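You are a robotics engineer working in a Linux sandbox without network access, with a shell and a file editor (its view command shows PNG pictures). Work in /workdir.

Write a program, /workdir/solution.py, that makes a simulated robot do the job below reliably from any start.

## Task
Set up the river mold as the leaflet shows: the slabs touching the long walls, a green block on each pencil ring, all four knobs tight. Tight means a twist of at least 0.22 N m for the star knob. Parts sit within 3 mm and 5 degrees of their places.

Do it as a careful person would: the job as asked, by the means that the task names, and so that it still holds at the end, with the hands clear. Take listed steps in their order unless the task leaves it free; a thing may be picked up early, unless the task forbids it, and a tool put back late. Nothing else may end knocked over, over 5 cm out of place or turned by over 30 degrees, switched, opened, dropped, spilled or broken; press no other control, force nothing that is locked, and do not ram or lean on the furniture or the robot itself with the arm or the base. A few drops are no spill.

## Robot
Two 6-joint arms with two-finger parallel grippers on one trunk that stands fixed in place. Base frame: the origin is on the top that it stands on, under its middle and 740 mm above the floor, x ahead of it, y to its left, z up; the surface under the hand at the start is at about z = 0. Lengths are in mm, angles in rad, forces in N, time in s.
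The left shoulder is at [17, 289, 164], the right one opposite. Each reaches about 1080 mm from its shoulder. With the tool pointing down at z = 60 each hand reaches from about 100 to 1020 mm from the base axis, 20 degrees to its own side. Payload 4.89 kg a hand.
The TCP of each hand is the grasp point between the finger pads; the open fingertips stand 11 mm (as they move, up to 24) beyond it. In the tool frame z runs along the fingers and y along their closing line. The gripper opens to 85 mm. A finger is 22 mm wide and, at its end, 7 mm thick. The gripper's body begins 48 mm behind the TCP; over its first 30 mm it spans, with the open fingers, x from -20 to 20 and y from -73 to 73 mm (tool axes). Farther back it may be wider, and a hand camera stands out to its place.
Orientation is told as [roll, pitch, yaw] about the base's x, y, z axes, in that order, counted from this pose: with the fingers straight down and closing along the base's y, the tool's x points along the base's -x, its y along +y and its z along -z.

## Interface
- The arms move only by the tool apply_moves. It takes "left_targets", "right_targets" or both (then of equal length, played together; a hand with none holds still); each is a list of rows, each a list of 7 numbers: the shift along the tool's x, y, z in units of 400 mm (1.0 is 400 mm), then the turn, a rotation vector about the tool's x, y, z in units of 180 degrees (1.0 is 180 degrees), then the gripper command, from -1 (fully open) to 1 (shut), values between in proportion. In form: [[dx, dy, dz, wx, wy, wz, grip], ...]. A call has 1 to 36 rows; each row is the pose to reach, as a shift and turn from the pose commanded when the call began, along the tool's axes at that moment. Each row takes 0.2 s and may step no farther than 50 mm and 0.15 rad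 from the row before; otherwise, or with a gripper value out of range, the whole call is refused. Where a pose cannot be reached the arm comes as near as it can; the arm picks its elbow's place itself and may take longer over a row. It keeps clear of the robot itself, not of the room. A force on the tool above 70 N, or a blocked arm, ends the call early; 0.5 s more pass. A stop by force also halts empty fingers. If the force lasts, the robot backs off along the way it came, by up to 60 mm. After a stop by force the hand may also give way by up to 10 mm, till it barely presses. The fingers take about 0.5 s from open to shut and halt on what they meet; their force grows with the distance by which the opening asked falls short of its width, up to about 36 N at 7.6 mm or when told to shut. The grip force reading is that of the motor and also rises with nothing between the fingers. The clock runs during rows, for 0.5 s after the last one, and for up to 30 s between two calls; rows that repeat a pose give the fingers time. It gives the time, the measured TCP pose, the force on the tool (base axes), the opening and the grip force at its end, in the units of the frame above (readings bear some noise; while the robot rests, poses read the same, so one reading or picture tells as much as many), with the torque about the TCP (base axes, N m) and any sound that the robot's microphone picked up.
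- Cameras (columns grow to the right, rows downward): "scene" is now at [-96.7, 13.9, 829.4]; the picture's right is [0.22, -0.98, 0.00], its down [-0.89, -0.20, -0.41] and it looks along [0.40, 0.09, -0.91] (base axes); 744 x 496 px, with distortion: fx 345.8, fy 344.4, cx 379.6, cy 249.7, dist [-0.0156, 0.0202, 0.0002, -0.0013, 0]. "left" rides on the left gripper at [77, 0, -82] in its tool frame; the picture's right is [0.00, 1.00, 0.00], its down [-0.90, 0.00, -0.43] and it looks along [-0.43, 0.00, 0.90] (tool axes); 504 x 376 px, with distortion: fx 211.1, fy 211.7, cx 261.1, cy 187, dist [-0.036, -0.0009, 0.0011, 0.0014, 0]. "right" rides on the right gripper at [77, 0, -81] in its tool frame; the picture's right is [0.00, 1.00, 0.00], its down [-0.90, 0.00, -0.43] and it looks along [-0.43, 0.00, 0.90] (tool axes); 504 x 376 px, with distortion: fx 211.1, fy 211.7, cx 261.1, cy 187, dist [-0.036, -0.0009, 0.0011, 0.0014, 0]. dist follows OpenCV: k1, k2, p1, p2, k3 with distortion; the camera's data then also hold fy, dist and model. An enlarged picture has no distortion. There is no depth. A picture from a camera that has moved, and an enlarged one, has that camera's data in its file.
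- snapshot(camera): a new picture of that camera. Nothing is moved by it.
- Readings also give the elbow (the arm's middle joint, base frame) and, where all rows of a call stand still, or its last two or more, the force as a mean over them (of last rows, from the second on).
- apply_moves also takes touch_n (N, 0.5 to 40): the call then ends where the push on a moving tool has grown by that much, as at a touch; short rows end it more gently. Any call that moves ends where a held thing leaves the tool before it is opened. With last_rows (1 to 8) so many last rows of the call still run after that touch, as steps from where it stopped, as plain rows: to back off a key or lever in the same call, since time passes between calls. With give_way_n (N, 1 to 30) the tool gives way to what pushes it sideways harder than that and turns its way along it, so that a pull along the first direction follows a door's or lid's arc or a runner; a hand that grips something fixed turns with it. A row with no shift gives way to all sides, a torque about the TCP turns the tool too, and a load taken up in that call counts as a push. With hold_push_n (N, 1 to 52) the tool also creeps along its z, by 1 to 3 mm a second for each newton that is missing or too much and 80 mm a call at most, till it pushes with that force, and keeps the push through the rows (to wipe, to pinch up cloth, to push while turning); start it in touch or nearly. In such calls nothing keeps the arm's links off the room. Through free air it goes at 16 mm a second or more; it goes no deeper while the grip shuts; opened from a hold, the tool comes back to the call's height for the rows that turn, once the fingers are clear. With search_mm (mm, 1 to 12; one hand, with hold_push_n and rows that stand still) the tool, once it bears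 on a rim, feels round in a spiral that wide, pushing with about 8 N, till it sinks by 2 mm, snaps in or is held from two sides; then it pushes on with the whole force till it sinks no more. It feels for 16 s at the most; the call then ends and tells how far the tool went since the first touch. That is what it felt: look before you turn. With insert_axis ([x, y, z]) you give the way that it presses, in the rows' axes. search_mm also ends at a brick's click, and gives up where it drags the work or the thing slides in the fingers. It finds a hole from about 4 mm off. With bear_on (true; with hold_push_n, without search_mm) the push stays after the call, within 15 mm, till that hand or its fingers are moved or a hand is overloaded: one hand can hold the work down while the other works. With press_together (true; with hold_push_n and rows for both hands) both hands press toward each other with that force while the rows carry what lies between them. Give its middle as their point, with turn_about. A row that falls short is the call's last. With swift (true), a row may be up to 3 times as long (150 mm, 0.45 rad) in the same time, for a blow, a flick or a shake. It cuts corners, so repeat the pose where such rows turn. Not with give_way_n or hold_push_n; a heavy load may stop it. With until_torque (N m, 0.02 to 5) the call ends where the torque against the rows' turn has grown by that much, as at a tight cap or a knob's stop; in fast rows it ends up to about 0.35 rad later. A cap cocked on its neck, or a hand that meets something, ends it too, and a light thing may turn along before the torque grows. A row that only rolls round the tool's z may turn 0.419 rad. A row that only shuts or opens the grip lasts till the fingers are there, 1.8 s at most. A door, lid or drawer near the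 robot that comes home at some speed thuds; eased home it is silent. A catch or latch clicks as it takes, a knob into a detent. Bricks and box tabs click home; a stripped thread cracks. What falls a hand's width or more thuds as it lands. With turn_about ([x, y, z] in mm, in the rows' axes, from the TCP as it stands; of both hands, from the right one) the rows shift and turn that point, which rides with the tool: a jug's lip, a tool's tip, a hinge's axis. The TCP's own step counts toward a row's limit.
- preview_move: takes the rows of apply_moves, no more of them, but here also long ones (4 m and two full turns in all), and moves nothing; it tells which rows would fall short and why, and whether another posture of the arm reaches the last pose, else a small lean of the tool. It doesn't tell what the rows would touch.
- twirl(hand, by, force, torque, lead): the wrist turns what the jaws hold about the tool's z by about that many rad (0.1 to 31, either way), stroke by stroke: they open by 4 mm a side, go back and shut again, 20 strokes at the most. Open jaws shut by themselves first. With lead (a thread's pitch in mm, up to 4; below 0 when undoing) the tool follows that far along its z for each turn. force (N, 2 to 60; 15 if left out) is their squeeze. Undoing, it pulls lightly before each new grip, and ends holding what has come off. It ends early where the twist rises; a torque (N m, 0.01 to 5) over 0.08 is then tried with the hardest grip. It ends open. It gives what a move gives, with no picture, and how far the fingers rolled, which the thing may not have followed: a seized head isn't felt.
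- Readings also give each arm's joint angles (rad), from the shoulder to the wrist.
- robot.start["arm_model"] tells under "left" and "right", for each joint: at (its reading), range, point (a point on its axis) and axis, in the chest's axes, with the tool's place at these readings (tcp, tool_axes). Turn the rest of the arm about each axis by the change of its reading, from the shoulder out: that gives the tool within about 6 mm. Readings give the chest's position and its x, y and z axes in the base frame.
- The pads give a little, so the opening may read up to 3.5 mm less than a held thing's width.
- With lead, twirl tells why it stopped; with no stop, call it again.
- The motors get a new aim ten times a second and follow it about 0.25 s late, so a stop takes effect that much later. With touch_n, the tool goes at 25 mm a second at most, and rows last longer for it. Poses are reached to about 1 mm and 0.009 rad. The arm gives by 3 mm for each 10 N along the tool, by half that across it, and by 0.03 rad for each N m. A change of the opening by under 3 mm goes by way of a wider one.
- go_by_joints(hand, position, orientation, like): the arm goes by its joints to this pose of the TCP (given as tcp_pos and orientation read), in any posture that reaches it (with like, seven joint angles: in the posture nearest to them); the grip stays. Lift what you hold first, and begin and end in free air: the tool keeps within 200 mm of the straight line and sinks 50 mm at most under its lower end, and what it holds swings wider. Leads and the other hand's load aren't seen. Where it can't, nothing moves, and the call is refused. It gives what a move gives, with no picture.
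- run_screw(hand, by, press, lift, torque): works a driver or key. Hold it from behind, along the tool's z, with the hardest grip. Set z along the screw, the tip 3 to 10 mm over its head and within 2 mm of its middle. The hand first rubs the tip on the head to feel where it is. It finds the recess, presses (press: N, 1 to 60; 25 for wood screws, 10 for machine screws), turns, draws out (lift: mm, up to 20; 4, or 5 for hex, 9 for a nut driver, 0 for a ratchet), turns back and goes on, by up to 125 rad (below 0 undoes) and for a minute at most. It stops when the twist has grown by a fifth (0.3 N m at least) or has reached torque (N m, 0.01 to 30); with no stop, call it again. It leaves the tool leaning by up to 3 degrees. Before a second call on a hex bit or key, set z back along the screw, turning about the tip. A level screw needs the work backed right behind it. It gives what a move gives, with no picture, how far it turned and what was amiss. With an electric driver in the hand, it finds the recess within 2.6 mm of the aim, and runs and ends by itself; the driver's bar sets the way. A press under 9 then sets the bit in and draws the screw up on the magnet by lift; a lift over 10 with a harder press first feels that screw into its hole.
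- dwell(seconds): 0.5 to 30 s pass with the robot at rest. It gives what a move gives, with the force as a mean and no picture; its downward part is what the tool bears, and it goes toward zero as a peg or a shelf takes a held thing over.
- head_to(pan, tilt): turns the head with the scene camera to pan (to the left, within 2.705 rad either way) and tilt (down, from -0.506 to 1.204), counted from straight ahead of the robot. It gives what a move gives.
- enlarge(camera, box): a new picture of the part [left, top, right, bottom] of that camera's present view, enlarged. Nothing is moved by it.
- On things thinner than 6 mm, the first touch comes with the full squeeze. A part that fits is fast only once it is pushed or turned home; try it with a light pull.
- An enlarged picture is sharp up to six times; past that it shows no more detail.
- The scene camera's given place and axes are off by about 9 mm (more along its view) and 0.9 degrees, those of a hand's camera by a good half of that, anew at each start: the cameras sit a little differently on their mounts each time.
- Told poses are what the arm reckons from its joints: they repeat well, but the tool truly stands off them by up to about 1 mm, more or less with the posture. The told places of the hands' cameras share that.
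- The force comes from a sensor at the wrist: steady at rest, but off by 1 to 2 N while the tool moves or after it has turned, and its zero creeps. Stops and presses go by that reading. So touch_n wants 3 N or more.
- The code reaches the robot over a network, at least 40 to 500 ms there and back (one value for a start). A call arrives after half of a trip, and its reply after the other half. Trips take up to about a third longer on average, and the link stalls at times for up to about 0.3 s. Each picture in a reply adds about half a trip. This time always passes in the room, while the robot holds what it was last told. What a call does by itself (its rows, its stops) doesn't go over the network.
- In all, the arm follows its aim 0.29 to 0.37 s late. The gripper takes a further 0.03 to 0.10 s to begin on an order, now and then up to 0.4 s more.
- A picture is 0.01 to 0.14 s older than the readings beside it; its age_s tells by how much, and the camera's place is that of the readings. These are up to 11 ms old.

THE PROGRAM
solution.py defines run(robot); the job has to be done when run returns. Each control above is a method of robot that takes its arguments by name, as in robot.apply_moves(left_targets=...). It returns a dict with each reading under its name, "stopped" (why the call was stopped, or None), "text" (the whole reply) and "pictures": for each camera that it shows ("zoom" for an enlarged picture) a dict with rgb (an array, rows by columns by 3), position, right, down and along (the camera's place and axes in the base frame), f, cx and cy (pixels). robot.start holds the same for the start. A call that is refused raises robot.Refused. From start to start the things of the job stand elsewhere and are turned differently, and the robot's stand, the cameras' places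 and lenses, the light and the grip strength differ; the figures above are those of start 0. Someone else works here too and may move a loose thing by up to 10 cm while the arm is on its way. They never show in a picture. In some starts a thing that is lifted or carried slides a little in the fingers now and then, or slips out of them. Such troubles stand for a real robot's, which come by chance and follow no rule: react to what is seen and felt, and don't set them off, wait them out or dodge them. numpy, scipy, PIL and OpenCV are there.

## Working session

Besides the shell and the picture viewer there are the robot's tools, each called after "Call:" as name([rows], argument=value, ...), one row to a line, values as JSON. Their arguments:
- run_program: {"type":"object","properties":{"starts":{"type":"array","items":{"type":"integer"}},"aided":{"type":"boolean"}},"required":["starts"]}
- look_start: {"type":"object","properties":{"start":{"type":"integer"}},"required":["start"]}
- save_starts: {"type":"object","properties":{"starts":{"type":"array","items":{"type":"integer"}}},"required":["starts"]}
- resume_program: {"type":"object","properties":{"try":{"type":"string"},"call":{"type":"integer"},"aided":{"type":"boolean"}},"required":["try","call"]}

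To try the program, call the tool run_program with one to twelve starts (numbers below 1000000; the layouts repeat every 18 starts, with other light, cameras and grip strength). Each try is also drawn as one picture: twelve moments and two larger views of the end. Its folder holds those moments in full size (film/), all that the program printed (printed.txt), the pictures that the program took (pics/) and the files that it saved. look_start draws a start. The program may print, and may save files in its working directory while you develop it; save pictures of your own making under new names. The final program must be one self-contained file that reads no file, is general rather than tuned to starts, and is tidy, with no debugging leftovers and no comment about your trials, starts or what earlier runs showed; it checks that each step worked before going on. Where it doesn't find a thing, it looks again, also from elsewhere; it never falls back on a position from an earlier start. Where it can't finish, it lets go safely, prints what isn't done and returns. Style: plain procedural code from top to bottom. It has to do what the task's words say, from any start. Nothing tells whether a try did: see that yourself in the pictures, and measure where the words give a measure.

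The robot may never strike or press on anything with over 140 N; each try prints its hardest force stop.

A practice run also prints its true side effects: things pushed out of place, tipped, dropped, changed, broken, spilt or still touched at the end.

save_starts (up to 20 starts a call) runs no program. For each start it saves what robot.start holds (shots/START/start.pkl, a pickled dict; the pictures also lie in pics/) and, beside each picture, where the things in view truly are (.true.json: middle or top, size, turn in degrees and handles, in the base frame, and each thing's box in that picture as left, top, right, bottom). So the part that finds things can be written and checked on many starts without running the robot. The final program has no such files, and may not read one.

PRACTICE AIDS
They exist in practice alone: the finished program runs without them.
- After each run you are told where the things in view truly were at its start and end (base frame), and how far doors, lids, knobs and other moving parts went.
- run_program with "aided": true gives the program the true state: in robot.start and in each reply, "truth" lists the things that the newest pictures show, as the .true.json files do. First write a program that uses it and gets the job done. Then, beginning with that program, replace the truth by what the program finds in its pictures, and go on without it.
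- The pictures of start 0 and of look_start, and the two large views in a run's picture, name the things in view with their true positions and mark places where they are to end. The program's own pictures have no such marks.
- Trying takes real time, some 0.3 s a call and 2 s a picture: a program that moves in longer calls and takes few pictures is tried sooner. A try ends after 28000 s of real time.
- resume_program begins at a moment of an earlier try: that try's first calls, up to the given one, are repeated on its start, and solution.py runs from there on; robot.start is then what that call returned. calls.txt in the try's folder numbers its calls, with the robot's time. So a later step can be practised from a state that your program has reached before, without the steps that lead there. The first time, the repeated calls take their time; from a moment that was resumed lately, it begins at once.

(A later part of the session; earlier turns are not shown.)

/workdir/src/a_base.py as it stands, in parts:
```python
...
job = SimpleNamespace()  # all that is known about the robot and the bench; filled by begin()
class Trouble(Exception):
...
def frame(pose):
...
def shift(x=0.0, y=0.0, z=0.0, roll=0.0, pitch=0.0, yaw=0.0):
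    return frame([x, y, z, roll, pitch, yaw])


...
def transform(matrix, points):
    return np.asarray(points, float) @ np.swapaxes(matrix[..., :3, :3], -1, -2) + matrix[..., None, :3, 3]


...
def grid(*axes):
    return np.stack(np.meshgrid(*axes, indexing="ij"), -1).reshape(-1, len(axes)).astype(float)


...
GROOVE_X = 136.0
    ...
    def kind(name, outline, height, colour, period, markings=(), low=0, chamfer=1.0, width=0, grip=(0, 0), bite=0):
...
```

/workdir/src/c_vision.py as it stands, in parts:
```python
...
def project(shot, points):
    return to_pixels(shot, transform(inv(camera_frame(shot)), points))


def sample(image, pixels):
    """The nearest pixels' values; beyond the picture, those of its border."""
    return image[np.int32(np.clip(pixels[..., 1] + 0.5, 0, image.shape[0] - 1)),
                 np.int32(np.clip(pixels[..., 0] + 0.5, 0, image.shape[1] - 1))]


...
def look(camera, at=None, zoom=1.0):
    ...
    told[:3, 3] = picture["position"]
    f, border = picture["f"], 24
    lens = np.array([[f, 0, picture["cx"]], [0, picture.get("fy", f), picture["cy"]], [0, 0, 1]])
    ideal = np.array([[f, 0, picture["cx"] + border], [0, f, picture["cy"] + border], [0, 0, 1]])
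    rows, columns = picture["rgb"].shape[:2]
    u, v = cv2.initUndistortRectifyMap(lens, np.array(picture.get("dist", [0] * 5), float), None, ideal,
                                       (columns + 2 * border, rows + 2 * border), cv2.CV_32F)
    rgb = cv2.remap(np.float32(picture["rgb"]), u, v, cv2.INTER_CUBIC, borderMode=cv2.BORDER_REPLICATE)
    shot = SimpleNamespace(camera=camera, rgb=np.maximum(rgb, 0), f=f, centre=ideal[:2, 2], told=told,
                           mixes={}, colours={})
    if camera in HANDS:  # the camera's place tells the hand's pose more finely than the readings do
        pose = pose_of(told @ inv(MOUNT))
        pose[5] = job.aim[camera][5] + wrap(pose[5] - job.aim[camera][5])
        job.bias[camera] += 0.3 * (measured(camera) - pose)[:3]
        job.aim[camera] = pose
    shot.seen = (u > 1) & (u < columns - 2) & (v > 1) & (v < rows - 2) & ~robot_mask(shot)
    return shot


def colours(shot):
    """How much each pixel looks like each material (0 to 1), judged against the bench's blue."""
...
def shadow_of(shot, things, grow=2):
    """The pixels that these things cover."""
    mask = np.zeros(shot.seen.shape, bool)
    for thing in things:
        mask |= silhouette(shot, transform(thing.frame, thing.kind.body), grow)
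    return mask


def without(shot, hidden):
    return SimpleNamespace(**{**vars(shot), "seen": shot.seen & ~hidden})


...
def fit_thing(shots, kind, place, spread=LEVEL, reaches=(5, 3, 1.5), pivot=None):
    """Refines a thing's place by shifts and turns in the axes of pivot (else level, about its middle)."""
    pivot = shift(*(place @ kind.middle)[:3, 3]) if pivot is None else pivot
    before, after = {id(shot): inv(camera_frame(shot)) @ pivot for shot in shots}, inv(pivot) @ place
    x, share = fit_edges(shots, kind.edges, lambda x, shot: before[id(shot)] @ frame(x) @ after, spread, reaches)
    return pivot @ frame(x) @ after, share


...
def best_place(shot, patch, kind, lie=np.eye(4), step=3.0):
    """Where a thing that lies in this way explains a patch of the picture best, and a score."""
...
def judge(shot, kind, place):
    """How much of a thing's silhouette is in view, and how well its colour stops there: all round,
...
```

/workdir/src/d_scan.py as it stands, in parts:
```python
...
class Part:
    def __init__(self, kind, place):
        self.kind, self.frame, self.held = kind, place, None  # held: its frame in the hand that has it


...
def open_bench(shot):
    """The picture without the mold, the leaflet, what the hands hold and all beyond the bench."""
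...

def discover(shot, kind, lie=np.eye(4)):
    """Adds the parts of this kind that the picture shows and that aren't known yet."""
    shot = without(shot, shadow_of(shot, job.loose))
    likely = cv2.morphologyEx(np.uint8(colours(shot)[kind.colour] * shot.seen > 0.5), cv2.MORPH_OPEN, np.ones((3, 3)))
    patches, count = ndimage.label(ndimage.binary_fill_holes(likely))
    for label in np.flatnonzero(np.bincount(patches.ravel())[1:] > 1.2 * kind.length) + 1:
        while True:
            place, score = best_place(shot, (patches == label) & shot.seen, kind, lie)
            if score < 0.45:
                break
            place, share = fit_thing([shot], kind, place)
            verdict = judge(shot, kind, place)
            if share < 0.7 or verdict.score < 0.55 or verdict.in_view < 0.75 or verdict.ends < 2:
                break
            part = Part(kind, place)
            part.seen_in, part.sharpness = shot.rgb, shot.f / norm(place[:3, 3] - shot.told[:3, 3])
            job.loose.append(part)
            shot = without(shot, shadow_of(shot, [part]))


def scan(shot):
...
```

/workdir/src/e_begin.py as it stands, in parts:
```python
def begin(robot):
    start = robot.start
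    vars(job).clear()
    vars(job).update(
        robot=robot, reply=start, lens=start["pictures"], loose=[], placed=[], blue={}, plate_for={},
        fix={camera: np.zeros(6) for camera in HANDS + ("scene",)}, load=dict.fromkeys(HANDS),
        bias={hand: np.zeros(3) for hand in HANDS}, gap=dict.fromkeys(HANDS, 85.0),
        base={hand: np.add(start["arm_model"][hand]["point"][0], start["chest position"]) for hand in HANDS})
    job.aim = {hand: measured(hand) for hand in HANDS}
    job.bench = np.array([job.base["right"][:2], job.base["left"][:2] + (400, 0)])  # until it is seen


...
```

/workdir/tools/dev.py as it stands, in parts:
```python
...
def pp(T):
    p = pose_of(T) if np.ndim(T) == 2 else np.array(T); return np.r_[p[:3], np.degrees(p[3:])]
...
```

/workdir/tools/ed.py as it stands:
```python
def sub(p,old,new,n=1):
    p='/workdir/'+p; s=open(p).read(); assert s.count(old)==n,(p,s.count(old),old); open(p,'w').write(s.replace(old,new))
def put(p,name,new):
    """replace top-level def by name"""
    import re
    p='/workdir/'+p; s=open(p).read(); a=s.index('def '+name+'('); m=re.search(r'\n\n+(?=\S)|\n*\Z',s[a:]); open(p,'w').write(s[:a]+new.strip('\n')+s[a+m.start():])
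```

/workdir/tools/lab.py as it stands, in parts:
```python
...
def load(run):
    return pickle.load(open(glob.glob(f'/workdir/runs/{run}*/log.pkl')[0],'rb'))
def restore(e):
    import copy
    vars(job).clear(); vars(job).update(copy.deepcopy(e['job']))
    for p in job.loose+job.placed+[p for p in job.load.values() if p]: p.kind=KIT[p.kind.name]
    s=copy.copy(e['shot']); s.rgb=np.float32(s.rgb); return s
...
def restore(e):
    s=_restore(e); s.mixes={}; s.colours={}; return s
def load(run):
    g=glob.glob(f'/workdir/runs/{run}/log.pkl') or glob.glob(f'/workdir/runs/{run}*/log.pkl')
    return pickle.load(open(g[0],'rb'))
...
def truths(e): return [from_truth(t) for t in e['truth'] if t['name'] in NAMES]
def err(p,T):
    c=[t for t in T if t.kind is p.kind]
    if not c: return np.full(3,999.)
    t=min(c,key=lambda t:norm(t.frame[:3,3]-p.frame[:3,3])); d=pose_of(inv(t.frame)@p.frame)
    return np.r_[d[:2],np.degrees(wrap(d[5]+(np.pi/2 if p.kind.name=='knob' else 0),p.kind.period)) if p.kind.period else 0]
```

View /workdir/tmp/m1.png

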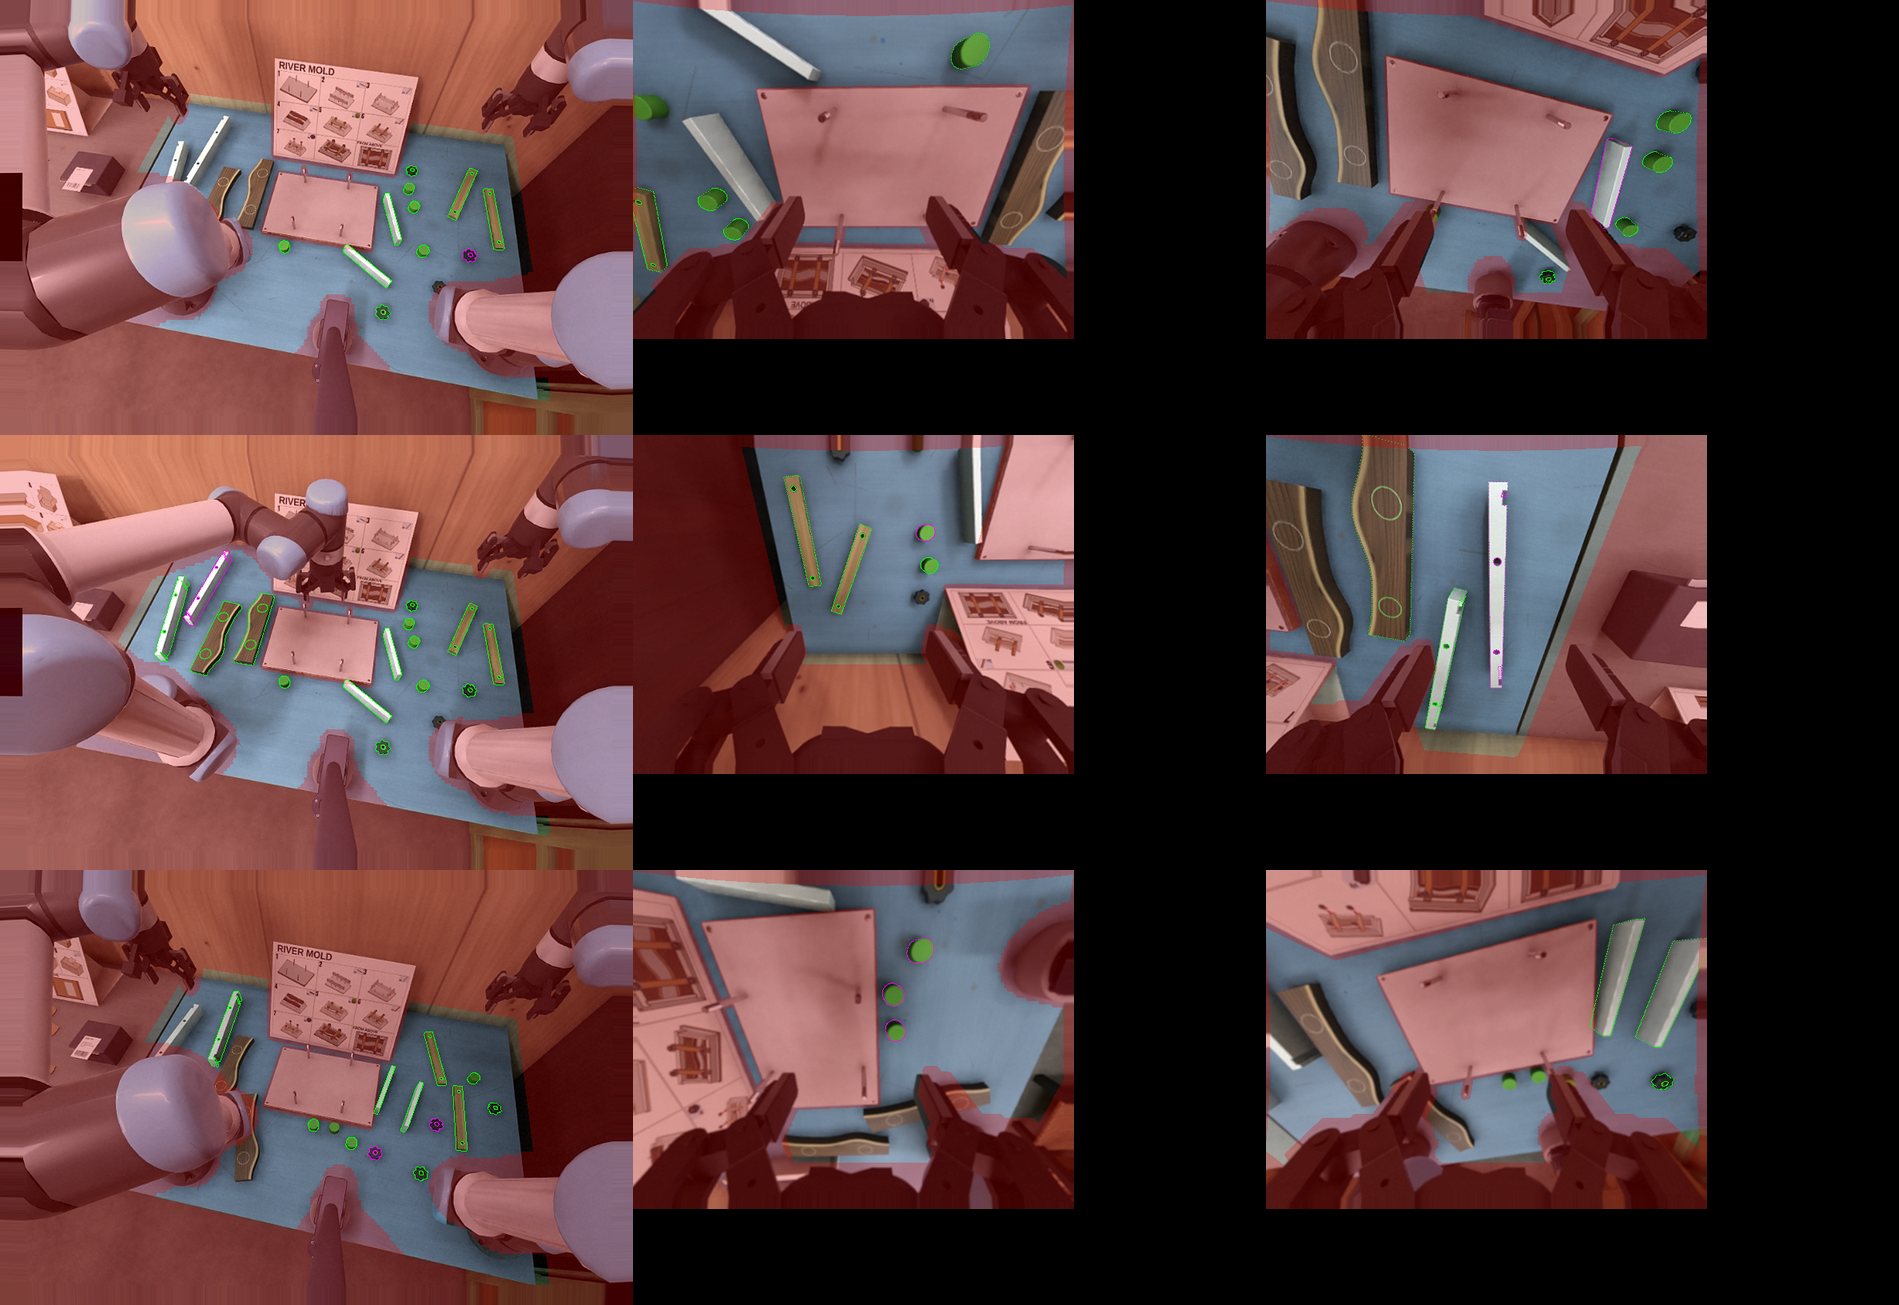

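```bash
cd /workdir && ./py - <<'E'
from ed import *
put('src/d_scan.py','discover','''
def discover(shot, kind, lie=np.eye(4)):
    """Adds the parts of this kind that the picture shows and that aren't known yet."""
    shot = without(shot, shadow_of(shot, job.loose))
    likely = ndimage.binary_fill_holes(colours(shot)[kind.colour] * shot.seen > 0.5)
    patches, _ = ndimage.label(ndimage.binary_opening(likely))
    for label in np.flatnonzero(np.bincount(patches.ravel())[1:] > 1.2 * kind.length) + 1:
        for _ in range(4):
            place, score = best_place(shot, (patches == label) & shot.seen, kind, lie)
            if score < 0.4:
                break
            place, share = fit_thing([shot], kind, place)
            verdict = judge(shot, kind, place)
            if share + verdict.score < 1.35 or verdict.score < 0.5 or verdict.in_view < 0.75 or verdict.ends < 2:
                break
            job.loose.append(Part(kind, place))
            note(shot, job.loose[-1], place)
            shot = without(shot, shadow_of(shot, job.loose[-1:]))
''')
put('src/d_scan.py','follow','''
def groove_contrast(shot, place):
    """How much darker a long wall's top is where its grooves should be than across from them."""
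    spots = grid([x + step for x in (-GROOVE_X, GROOVE_X) for step in (-3, 0, 3)], [6.5, 7.5], [44])
    grooves, across = (project(shot, transform(place, spots * (1, side, 1))) for side in (-1, 1))
    darker = np.log((sample(shot.rgb[..., 0], across) + 20) / (sample(shot.rgb[..., 0], grooves) + 20))
    return (darker * (sample(shot.seen, grooves) & sample(shot.seen, across))).mean()


def note(shot, part, place):
    """Takes over the place at which a picture shows a part, unless a much closer picture gave it."""
    sharpness = shot.f / norm(place[:3, 3] - shot.told[:3, 3])
    part.seen_in = shot.number
    if sharpness < 0.7 * part.sharpness and norm((place - part.frame)[:3, 3]) < 5:
        return
    part.frame, part.sharpness = place, sharpness
    if part.kind.name == "long wall" and place[2, 2] > 0.9 and sharpness > 0.6:
        part.grooves += sharpness ** 2 * groove_contrast(shot, place)
        if part.grooves < 0:
            part.frame, part.grooves = place @ shift(yaw=np.pi), -part.grooves


def follow(shot, part):
    """Refines a known part's place; forgets the part where the picture shows that it has gone."""
    shot = without(shot, shadow_of(shot, [other for other in job.loose if other is not part]))
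    if judge(shot, part.kind, part.frame).in_view < 0.3:
        return
    place, share = fit_thing([shot], part.kind, part.frame)
    verdict = judge(shot, part.kind, place)
    if share + verdict.score > 1.15 and verdict.score > 0.35:
        note(shot, part, place)
    elif verdict.score < 0.25 and verdict.in_view > 0.6 and norm(place[:3, 3] - shot.told[:3, 3]) < 3.3 * shot.f:
        job.loose.remove(part)
''')
sub('src/d_scan.py','''        self.kind, self.frame, self.held = kind, place, None  # held: its frame in the hand that has it
''','''        self.kind, self.frame = kind, place
        self.held = None  # its frame in the hand that has it
        self.seen_in, self.sharpness = 0, 0.0  # the last picture that showed it; pixels per mm behind its frame
        self.grooves = 0.0  # how surely a long wall's grooves are on the side that its frame says
''')
sub('src/c_vision.py','''    shot = SimpleNamespace(camera=camera, rgb=np.maximum(rgb, 0), f=f, centre=ideal[:2, 2], told=told,
                           mixes={}, colours={})
''','''    job.pictures += 1
    shot = SimpleNamespace(camera=camera, rgb=np.maximum(rgb, 0), f=f, centre=ideal[:2, 2], told=told,
                           number=job.pictures, mixes={}, colours={})
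''')
sub('src/e_begin.py','loose=[], placed=[],','pictures=0, loose=[], placed=[],')
sub('tools/lab.py','s.colours={}; return s','s.colours={}; s.number=getattr(s,"number",e["call"]); return s')
E
./build.sh tools/collect.py tools/dev.py; ./py tmp/t4.py 010_start1 010_start2 010_start4 010_start15 | sed 's/np.float64//g'
cat > tmp/t5.py <<'E'
# tracking through a whole log, groove contrast, in-hand fits
from lab import *
for r in sys.argv[1:]:
    L=load(r); 
    for i,e in enumerate(L[9:],9):
        tag=e['tag'].split(' ')[0]; name=e['tag'][len(tag)+1:]
        if tag not in('survey','hover','pre'): continue
        s=restore(e); T=truths(e); job.loose=[Part(p.kind,p.frame@shift(1,-1,yaw=-np.pi/2*p.kind.round)) for p in job.loose]; before=list(job.loose)
        tgt=min(before,key=lambda p:norm(p.frame[:2,3]-job.aim[s.camera][:2])) if name else None
        scan(s)
        out=[('gone',p.kind.name,pp(p.frame)[:2]) for p in before if p not in job.loose]+[('new',p.kind.name,pp(p.frame)[:2]) for p in job.loose if p not in before]
        out+=[('off',p.kind.name,err(p,T)) for p in job.loose if p.seen_in and 999>abs(err(p,T)[:2]).max()>4.5]
        if tgt and not tgt.seen_in: out.append(('unseen',judge(open_bench(s),tgt.kind,tgt.frame)))
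        out+=[('g',round(p.grooves,2),round(p.sharpness,2),int(min(T,key=lambda t:norm(t.frame[:3,3]-p.frame[:3,3])).frame[:3,0]@p.frame[:3,0]>0)) for p in job.loose if p.grooves]
        if out: print(r,i,e['tag'],*out)
E
./py tmp/t5.py 010_start1 010_start2 010_start4 010_start15 | sed 's/np.float64//g'
```

```text
0 010_start1 2  right 4 0.7 ('BAD', 'bar', array([ 2.14, -4.27,  0.12]))
1 010_start1 8  left 4 1.1 ('MISS', 'short wall', (0.98), (0.74))
2 010_start1 9 survey scene 14 1.4 ('MISS', 'long wall', (0.86), (0.76))
3 010_start1 14 hover long wall left 2 1.0 ('MISS', 'long wall', (0.92), (0.92))
010_start1 last time 0.7563979625701904
4 010_start2 4  right 3 1.0 ('BAD', 'knob', array([-5.01,  0.1 , -0.25]))
5 010_start2 14 hover long wall left 1 0.6 ('MISS', 'long wall', (0.94), (0.92))
6 010_start2 33 hover slab left 1 0.7 ('MISS', 'block', 0.0, (0.0))
7 010_start2 43 hover block right 3 0.6 ('MISS', 'knob', (0.68), (0.65))
010_start2 last time 0.43544483184814453
8 010_start4 9 survey scene 12 1.5 ('MISS', 'slab', (0.7), (0.37)) ('MISS', 'long wall', (0.92), (0.61))
9 010_start4 11 survey right 5 0.7 ('MISS', 'short wall', (0.83), (0.51))
10 010_start4 34 hover slab left 2 0.7 ('MISS', 'block', (0.57), (0.6))
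11 010_start4 39 hover slab left 1 0.9 ('MISS', 'long wall', (0.89), (0.61))
12 010_start4 44 hover block right 2 0.5 ('MISS', 'knob', (0.38), (0.26))
13 010_start4 49 hover block right 1 1.2 ('MISS', 'knob', (0.75), (0.74))
14 010_start4 59 hover bar right 4 0.8 ('MISS', 'short wall', (0.98), (0.47))
010_start4 last time 0.5501565933227539
15 010_start15 1  right 4 0.5 ('BAD', 'knob', array([-0.62,  3.62, 17.94]))
16 010_start15 7  left 4 0.5 ('BAD', 'knob', array([-0.27,  3.65, 11.33]))
17 010_start15 8  left 4 0.9 ('BAD', 'knob', array([-0.73,  2.65, 13.64]))
010_start15 last time 0.637286901473999
010_start1 11 survey ('gone', 'short wall', array([ 367.25, -126.66]))
010_start1 14 hover long wall ('g', (0.45), (0.74), 1)
010_start1 15 pre long wall ('g', (0.28), (1.18), 1) ('g', (0.19), (0.76), 1)
010_start1 19 hover long wall ('g', (0.43), (0.75), 1) ('g', (0.19), (0.79), 1)
010_start1 20 pre long wall ('g', (0.35), (1.18), 1) ('g', (0.38), (1.14), 1)
010_start1 29 hover slab ('gone', 'knob', array([ 176.62, -272.32]))
010_start1 34 hover slab ('g', (0.14), (0.68), 1)
010_start1 39 hover block ('gone', 'short wall', array([203.38, -65.71]))
010_start1 44 hover block ('gone', 'bar', array([ 432.07, -441.93]))
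010_start2 14 hover long wall ('g', (0.47), (0.75), 1)
010_start2 15 pre long wall ('gone', 'block', array([232.41,  32.05]))
010_start2 19 hover long wall ('g', (0.48), (0.74), 1)
010_start2 20 pre long wall ('g', (0.28), (0.95), 1)
010_start2 33 hover slab ('gone', 'block', array([232.41,  32.05])) ('gone', 'block', array([224.76,  93.69]))
010_start2 39 pre block ('gone', 'block', array([ 490.86, -376.17]))
010_start4 14 hover long wall ('gone', 'block', array([171.05,  44.05])) ('g', (0.56), (0.75), 1) ('g', (0.3), (0.68), 1)
010_start4 19 hover long wall ('gone', 'slab', array([294.08, 303.09])) ('g', (0.52), (0.75), 1) ('g', (0.32), (0.69), 1)
010_start4 20 pre long wall ('g', (0.08), (0.98), 0)
010_start4 39 hover slab ('g', (0.48), (0.77), 1) ('g', (0.04), (0.64), 1)
010_start4 49 hover block ('gone', 'short wall', array([ 450., -177.]))
010_start4 54 hover bar ('gone', 'short wall', array([ 450., -177.]))
010_start4 55 pre bar ('gone', 'short wall', array([ 450., -177.]))
010_start15 9 survey ('off', 'block', array([-4.54, -3.55,  0.  ]))
010_start15 14 hover long wall ('g', (0.59), (0.75), 1)
010_start15 15 pre long wall ('g', (0.56), (1.17), 1) ('g', (0.17), (0.79), 1)
010_start15 19 hover long wall ('g', (0.42), (0.75), 1) ('g', (0.23), (0.79), 1)
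010_start15 20 pre long wall ('g', (0.42), (1.18), 1) ('g', (0.43), (1.16), 1)
010_start15 34 hover slab ('g', (0.17), (0.61), 1)
010_start15 35 pre slab ('gone', 'knob', array([159.47,  47.69])) ('gone', 'knob', array([ 173.14, -336.17]))
010_start15 39 hover slab ('gone', 'slab', array([296., 318.])) ('new', 'slab', array([299.02, 329.38])) ('g', (0.29), (0.75), 1)
010_start15 50 pre bar ('gone', 'short wall', array([ 533.11, -208.87]))
```

```bash
cd /workdir && ls -la && wc -l src/*.py tools/*.py
```

```text
total 100
drwxr-xr-x  9 agent agent  4096 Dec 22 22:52 .
drwxr-xr-x 22 root  root   4096 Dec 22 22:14 ..
-rwxr-xr-x  1 agent agent    89 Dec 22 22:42 build.sh
drwxr-xr-x  2 agent agent  4096 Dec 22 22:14 pics
-rwxr-xr-x  1 agent agent   107 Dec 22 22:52 pr
-rwxr-xr-x  1 agent agent    80 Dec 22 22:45 py
drwxr-xr-x 16 agent agent  4096 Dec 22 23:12 runs
drwxr-xr-x 20 agent agent  4096 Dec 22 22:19 shots
-rw-r--r--  1 agent agent 47561 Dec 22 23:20 solution.py
drwxr-xr-x  2 agent agent  4096 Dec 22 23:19 src
drwxr-xr-x  3 agent agent  4096 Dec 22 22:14 start0
drwxr-xr-x  2 agent agent  4096 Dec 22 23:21 tmp
drwxr-xr-x  2 agent agent  4096 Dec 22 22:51 tools
  162 src/a_base.py
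  240 src/b_motion.py
  305 src/c_vision.py
   87 src/d_scan.py
   27 src/e_begin.py
   66 tools/collect.py
   36 tools/dev.py
    6 tools/ed.py
   42 tools/lab.py
   15 tools/montage.py
   16 tools/ortho0.py
   20 tools/probe.py
   42 tools/xlib.py
 1064 total
```

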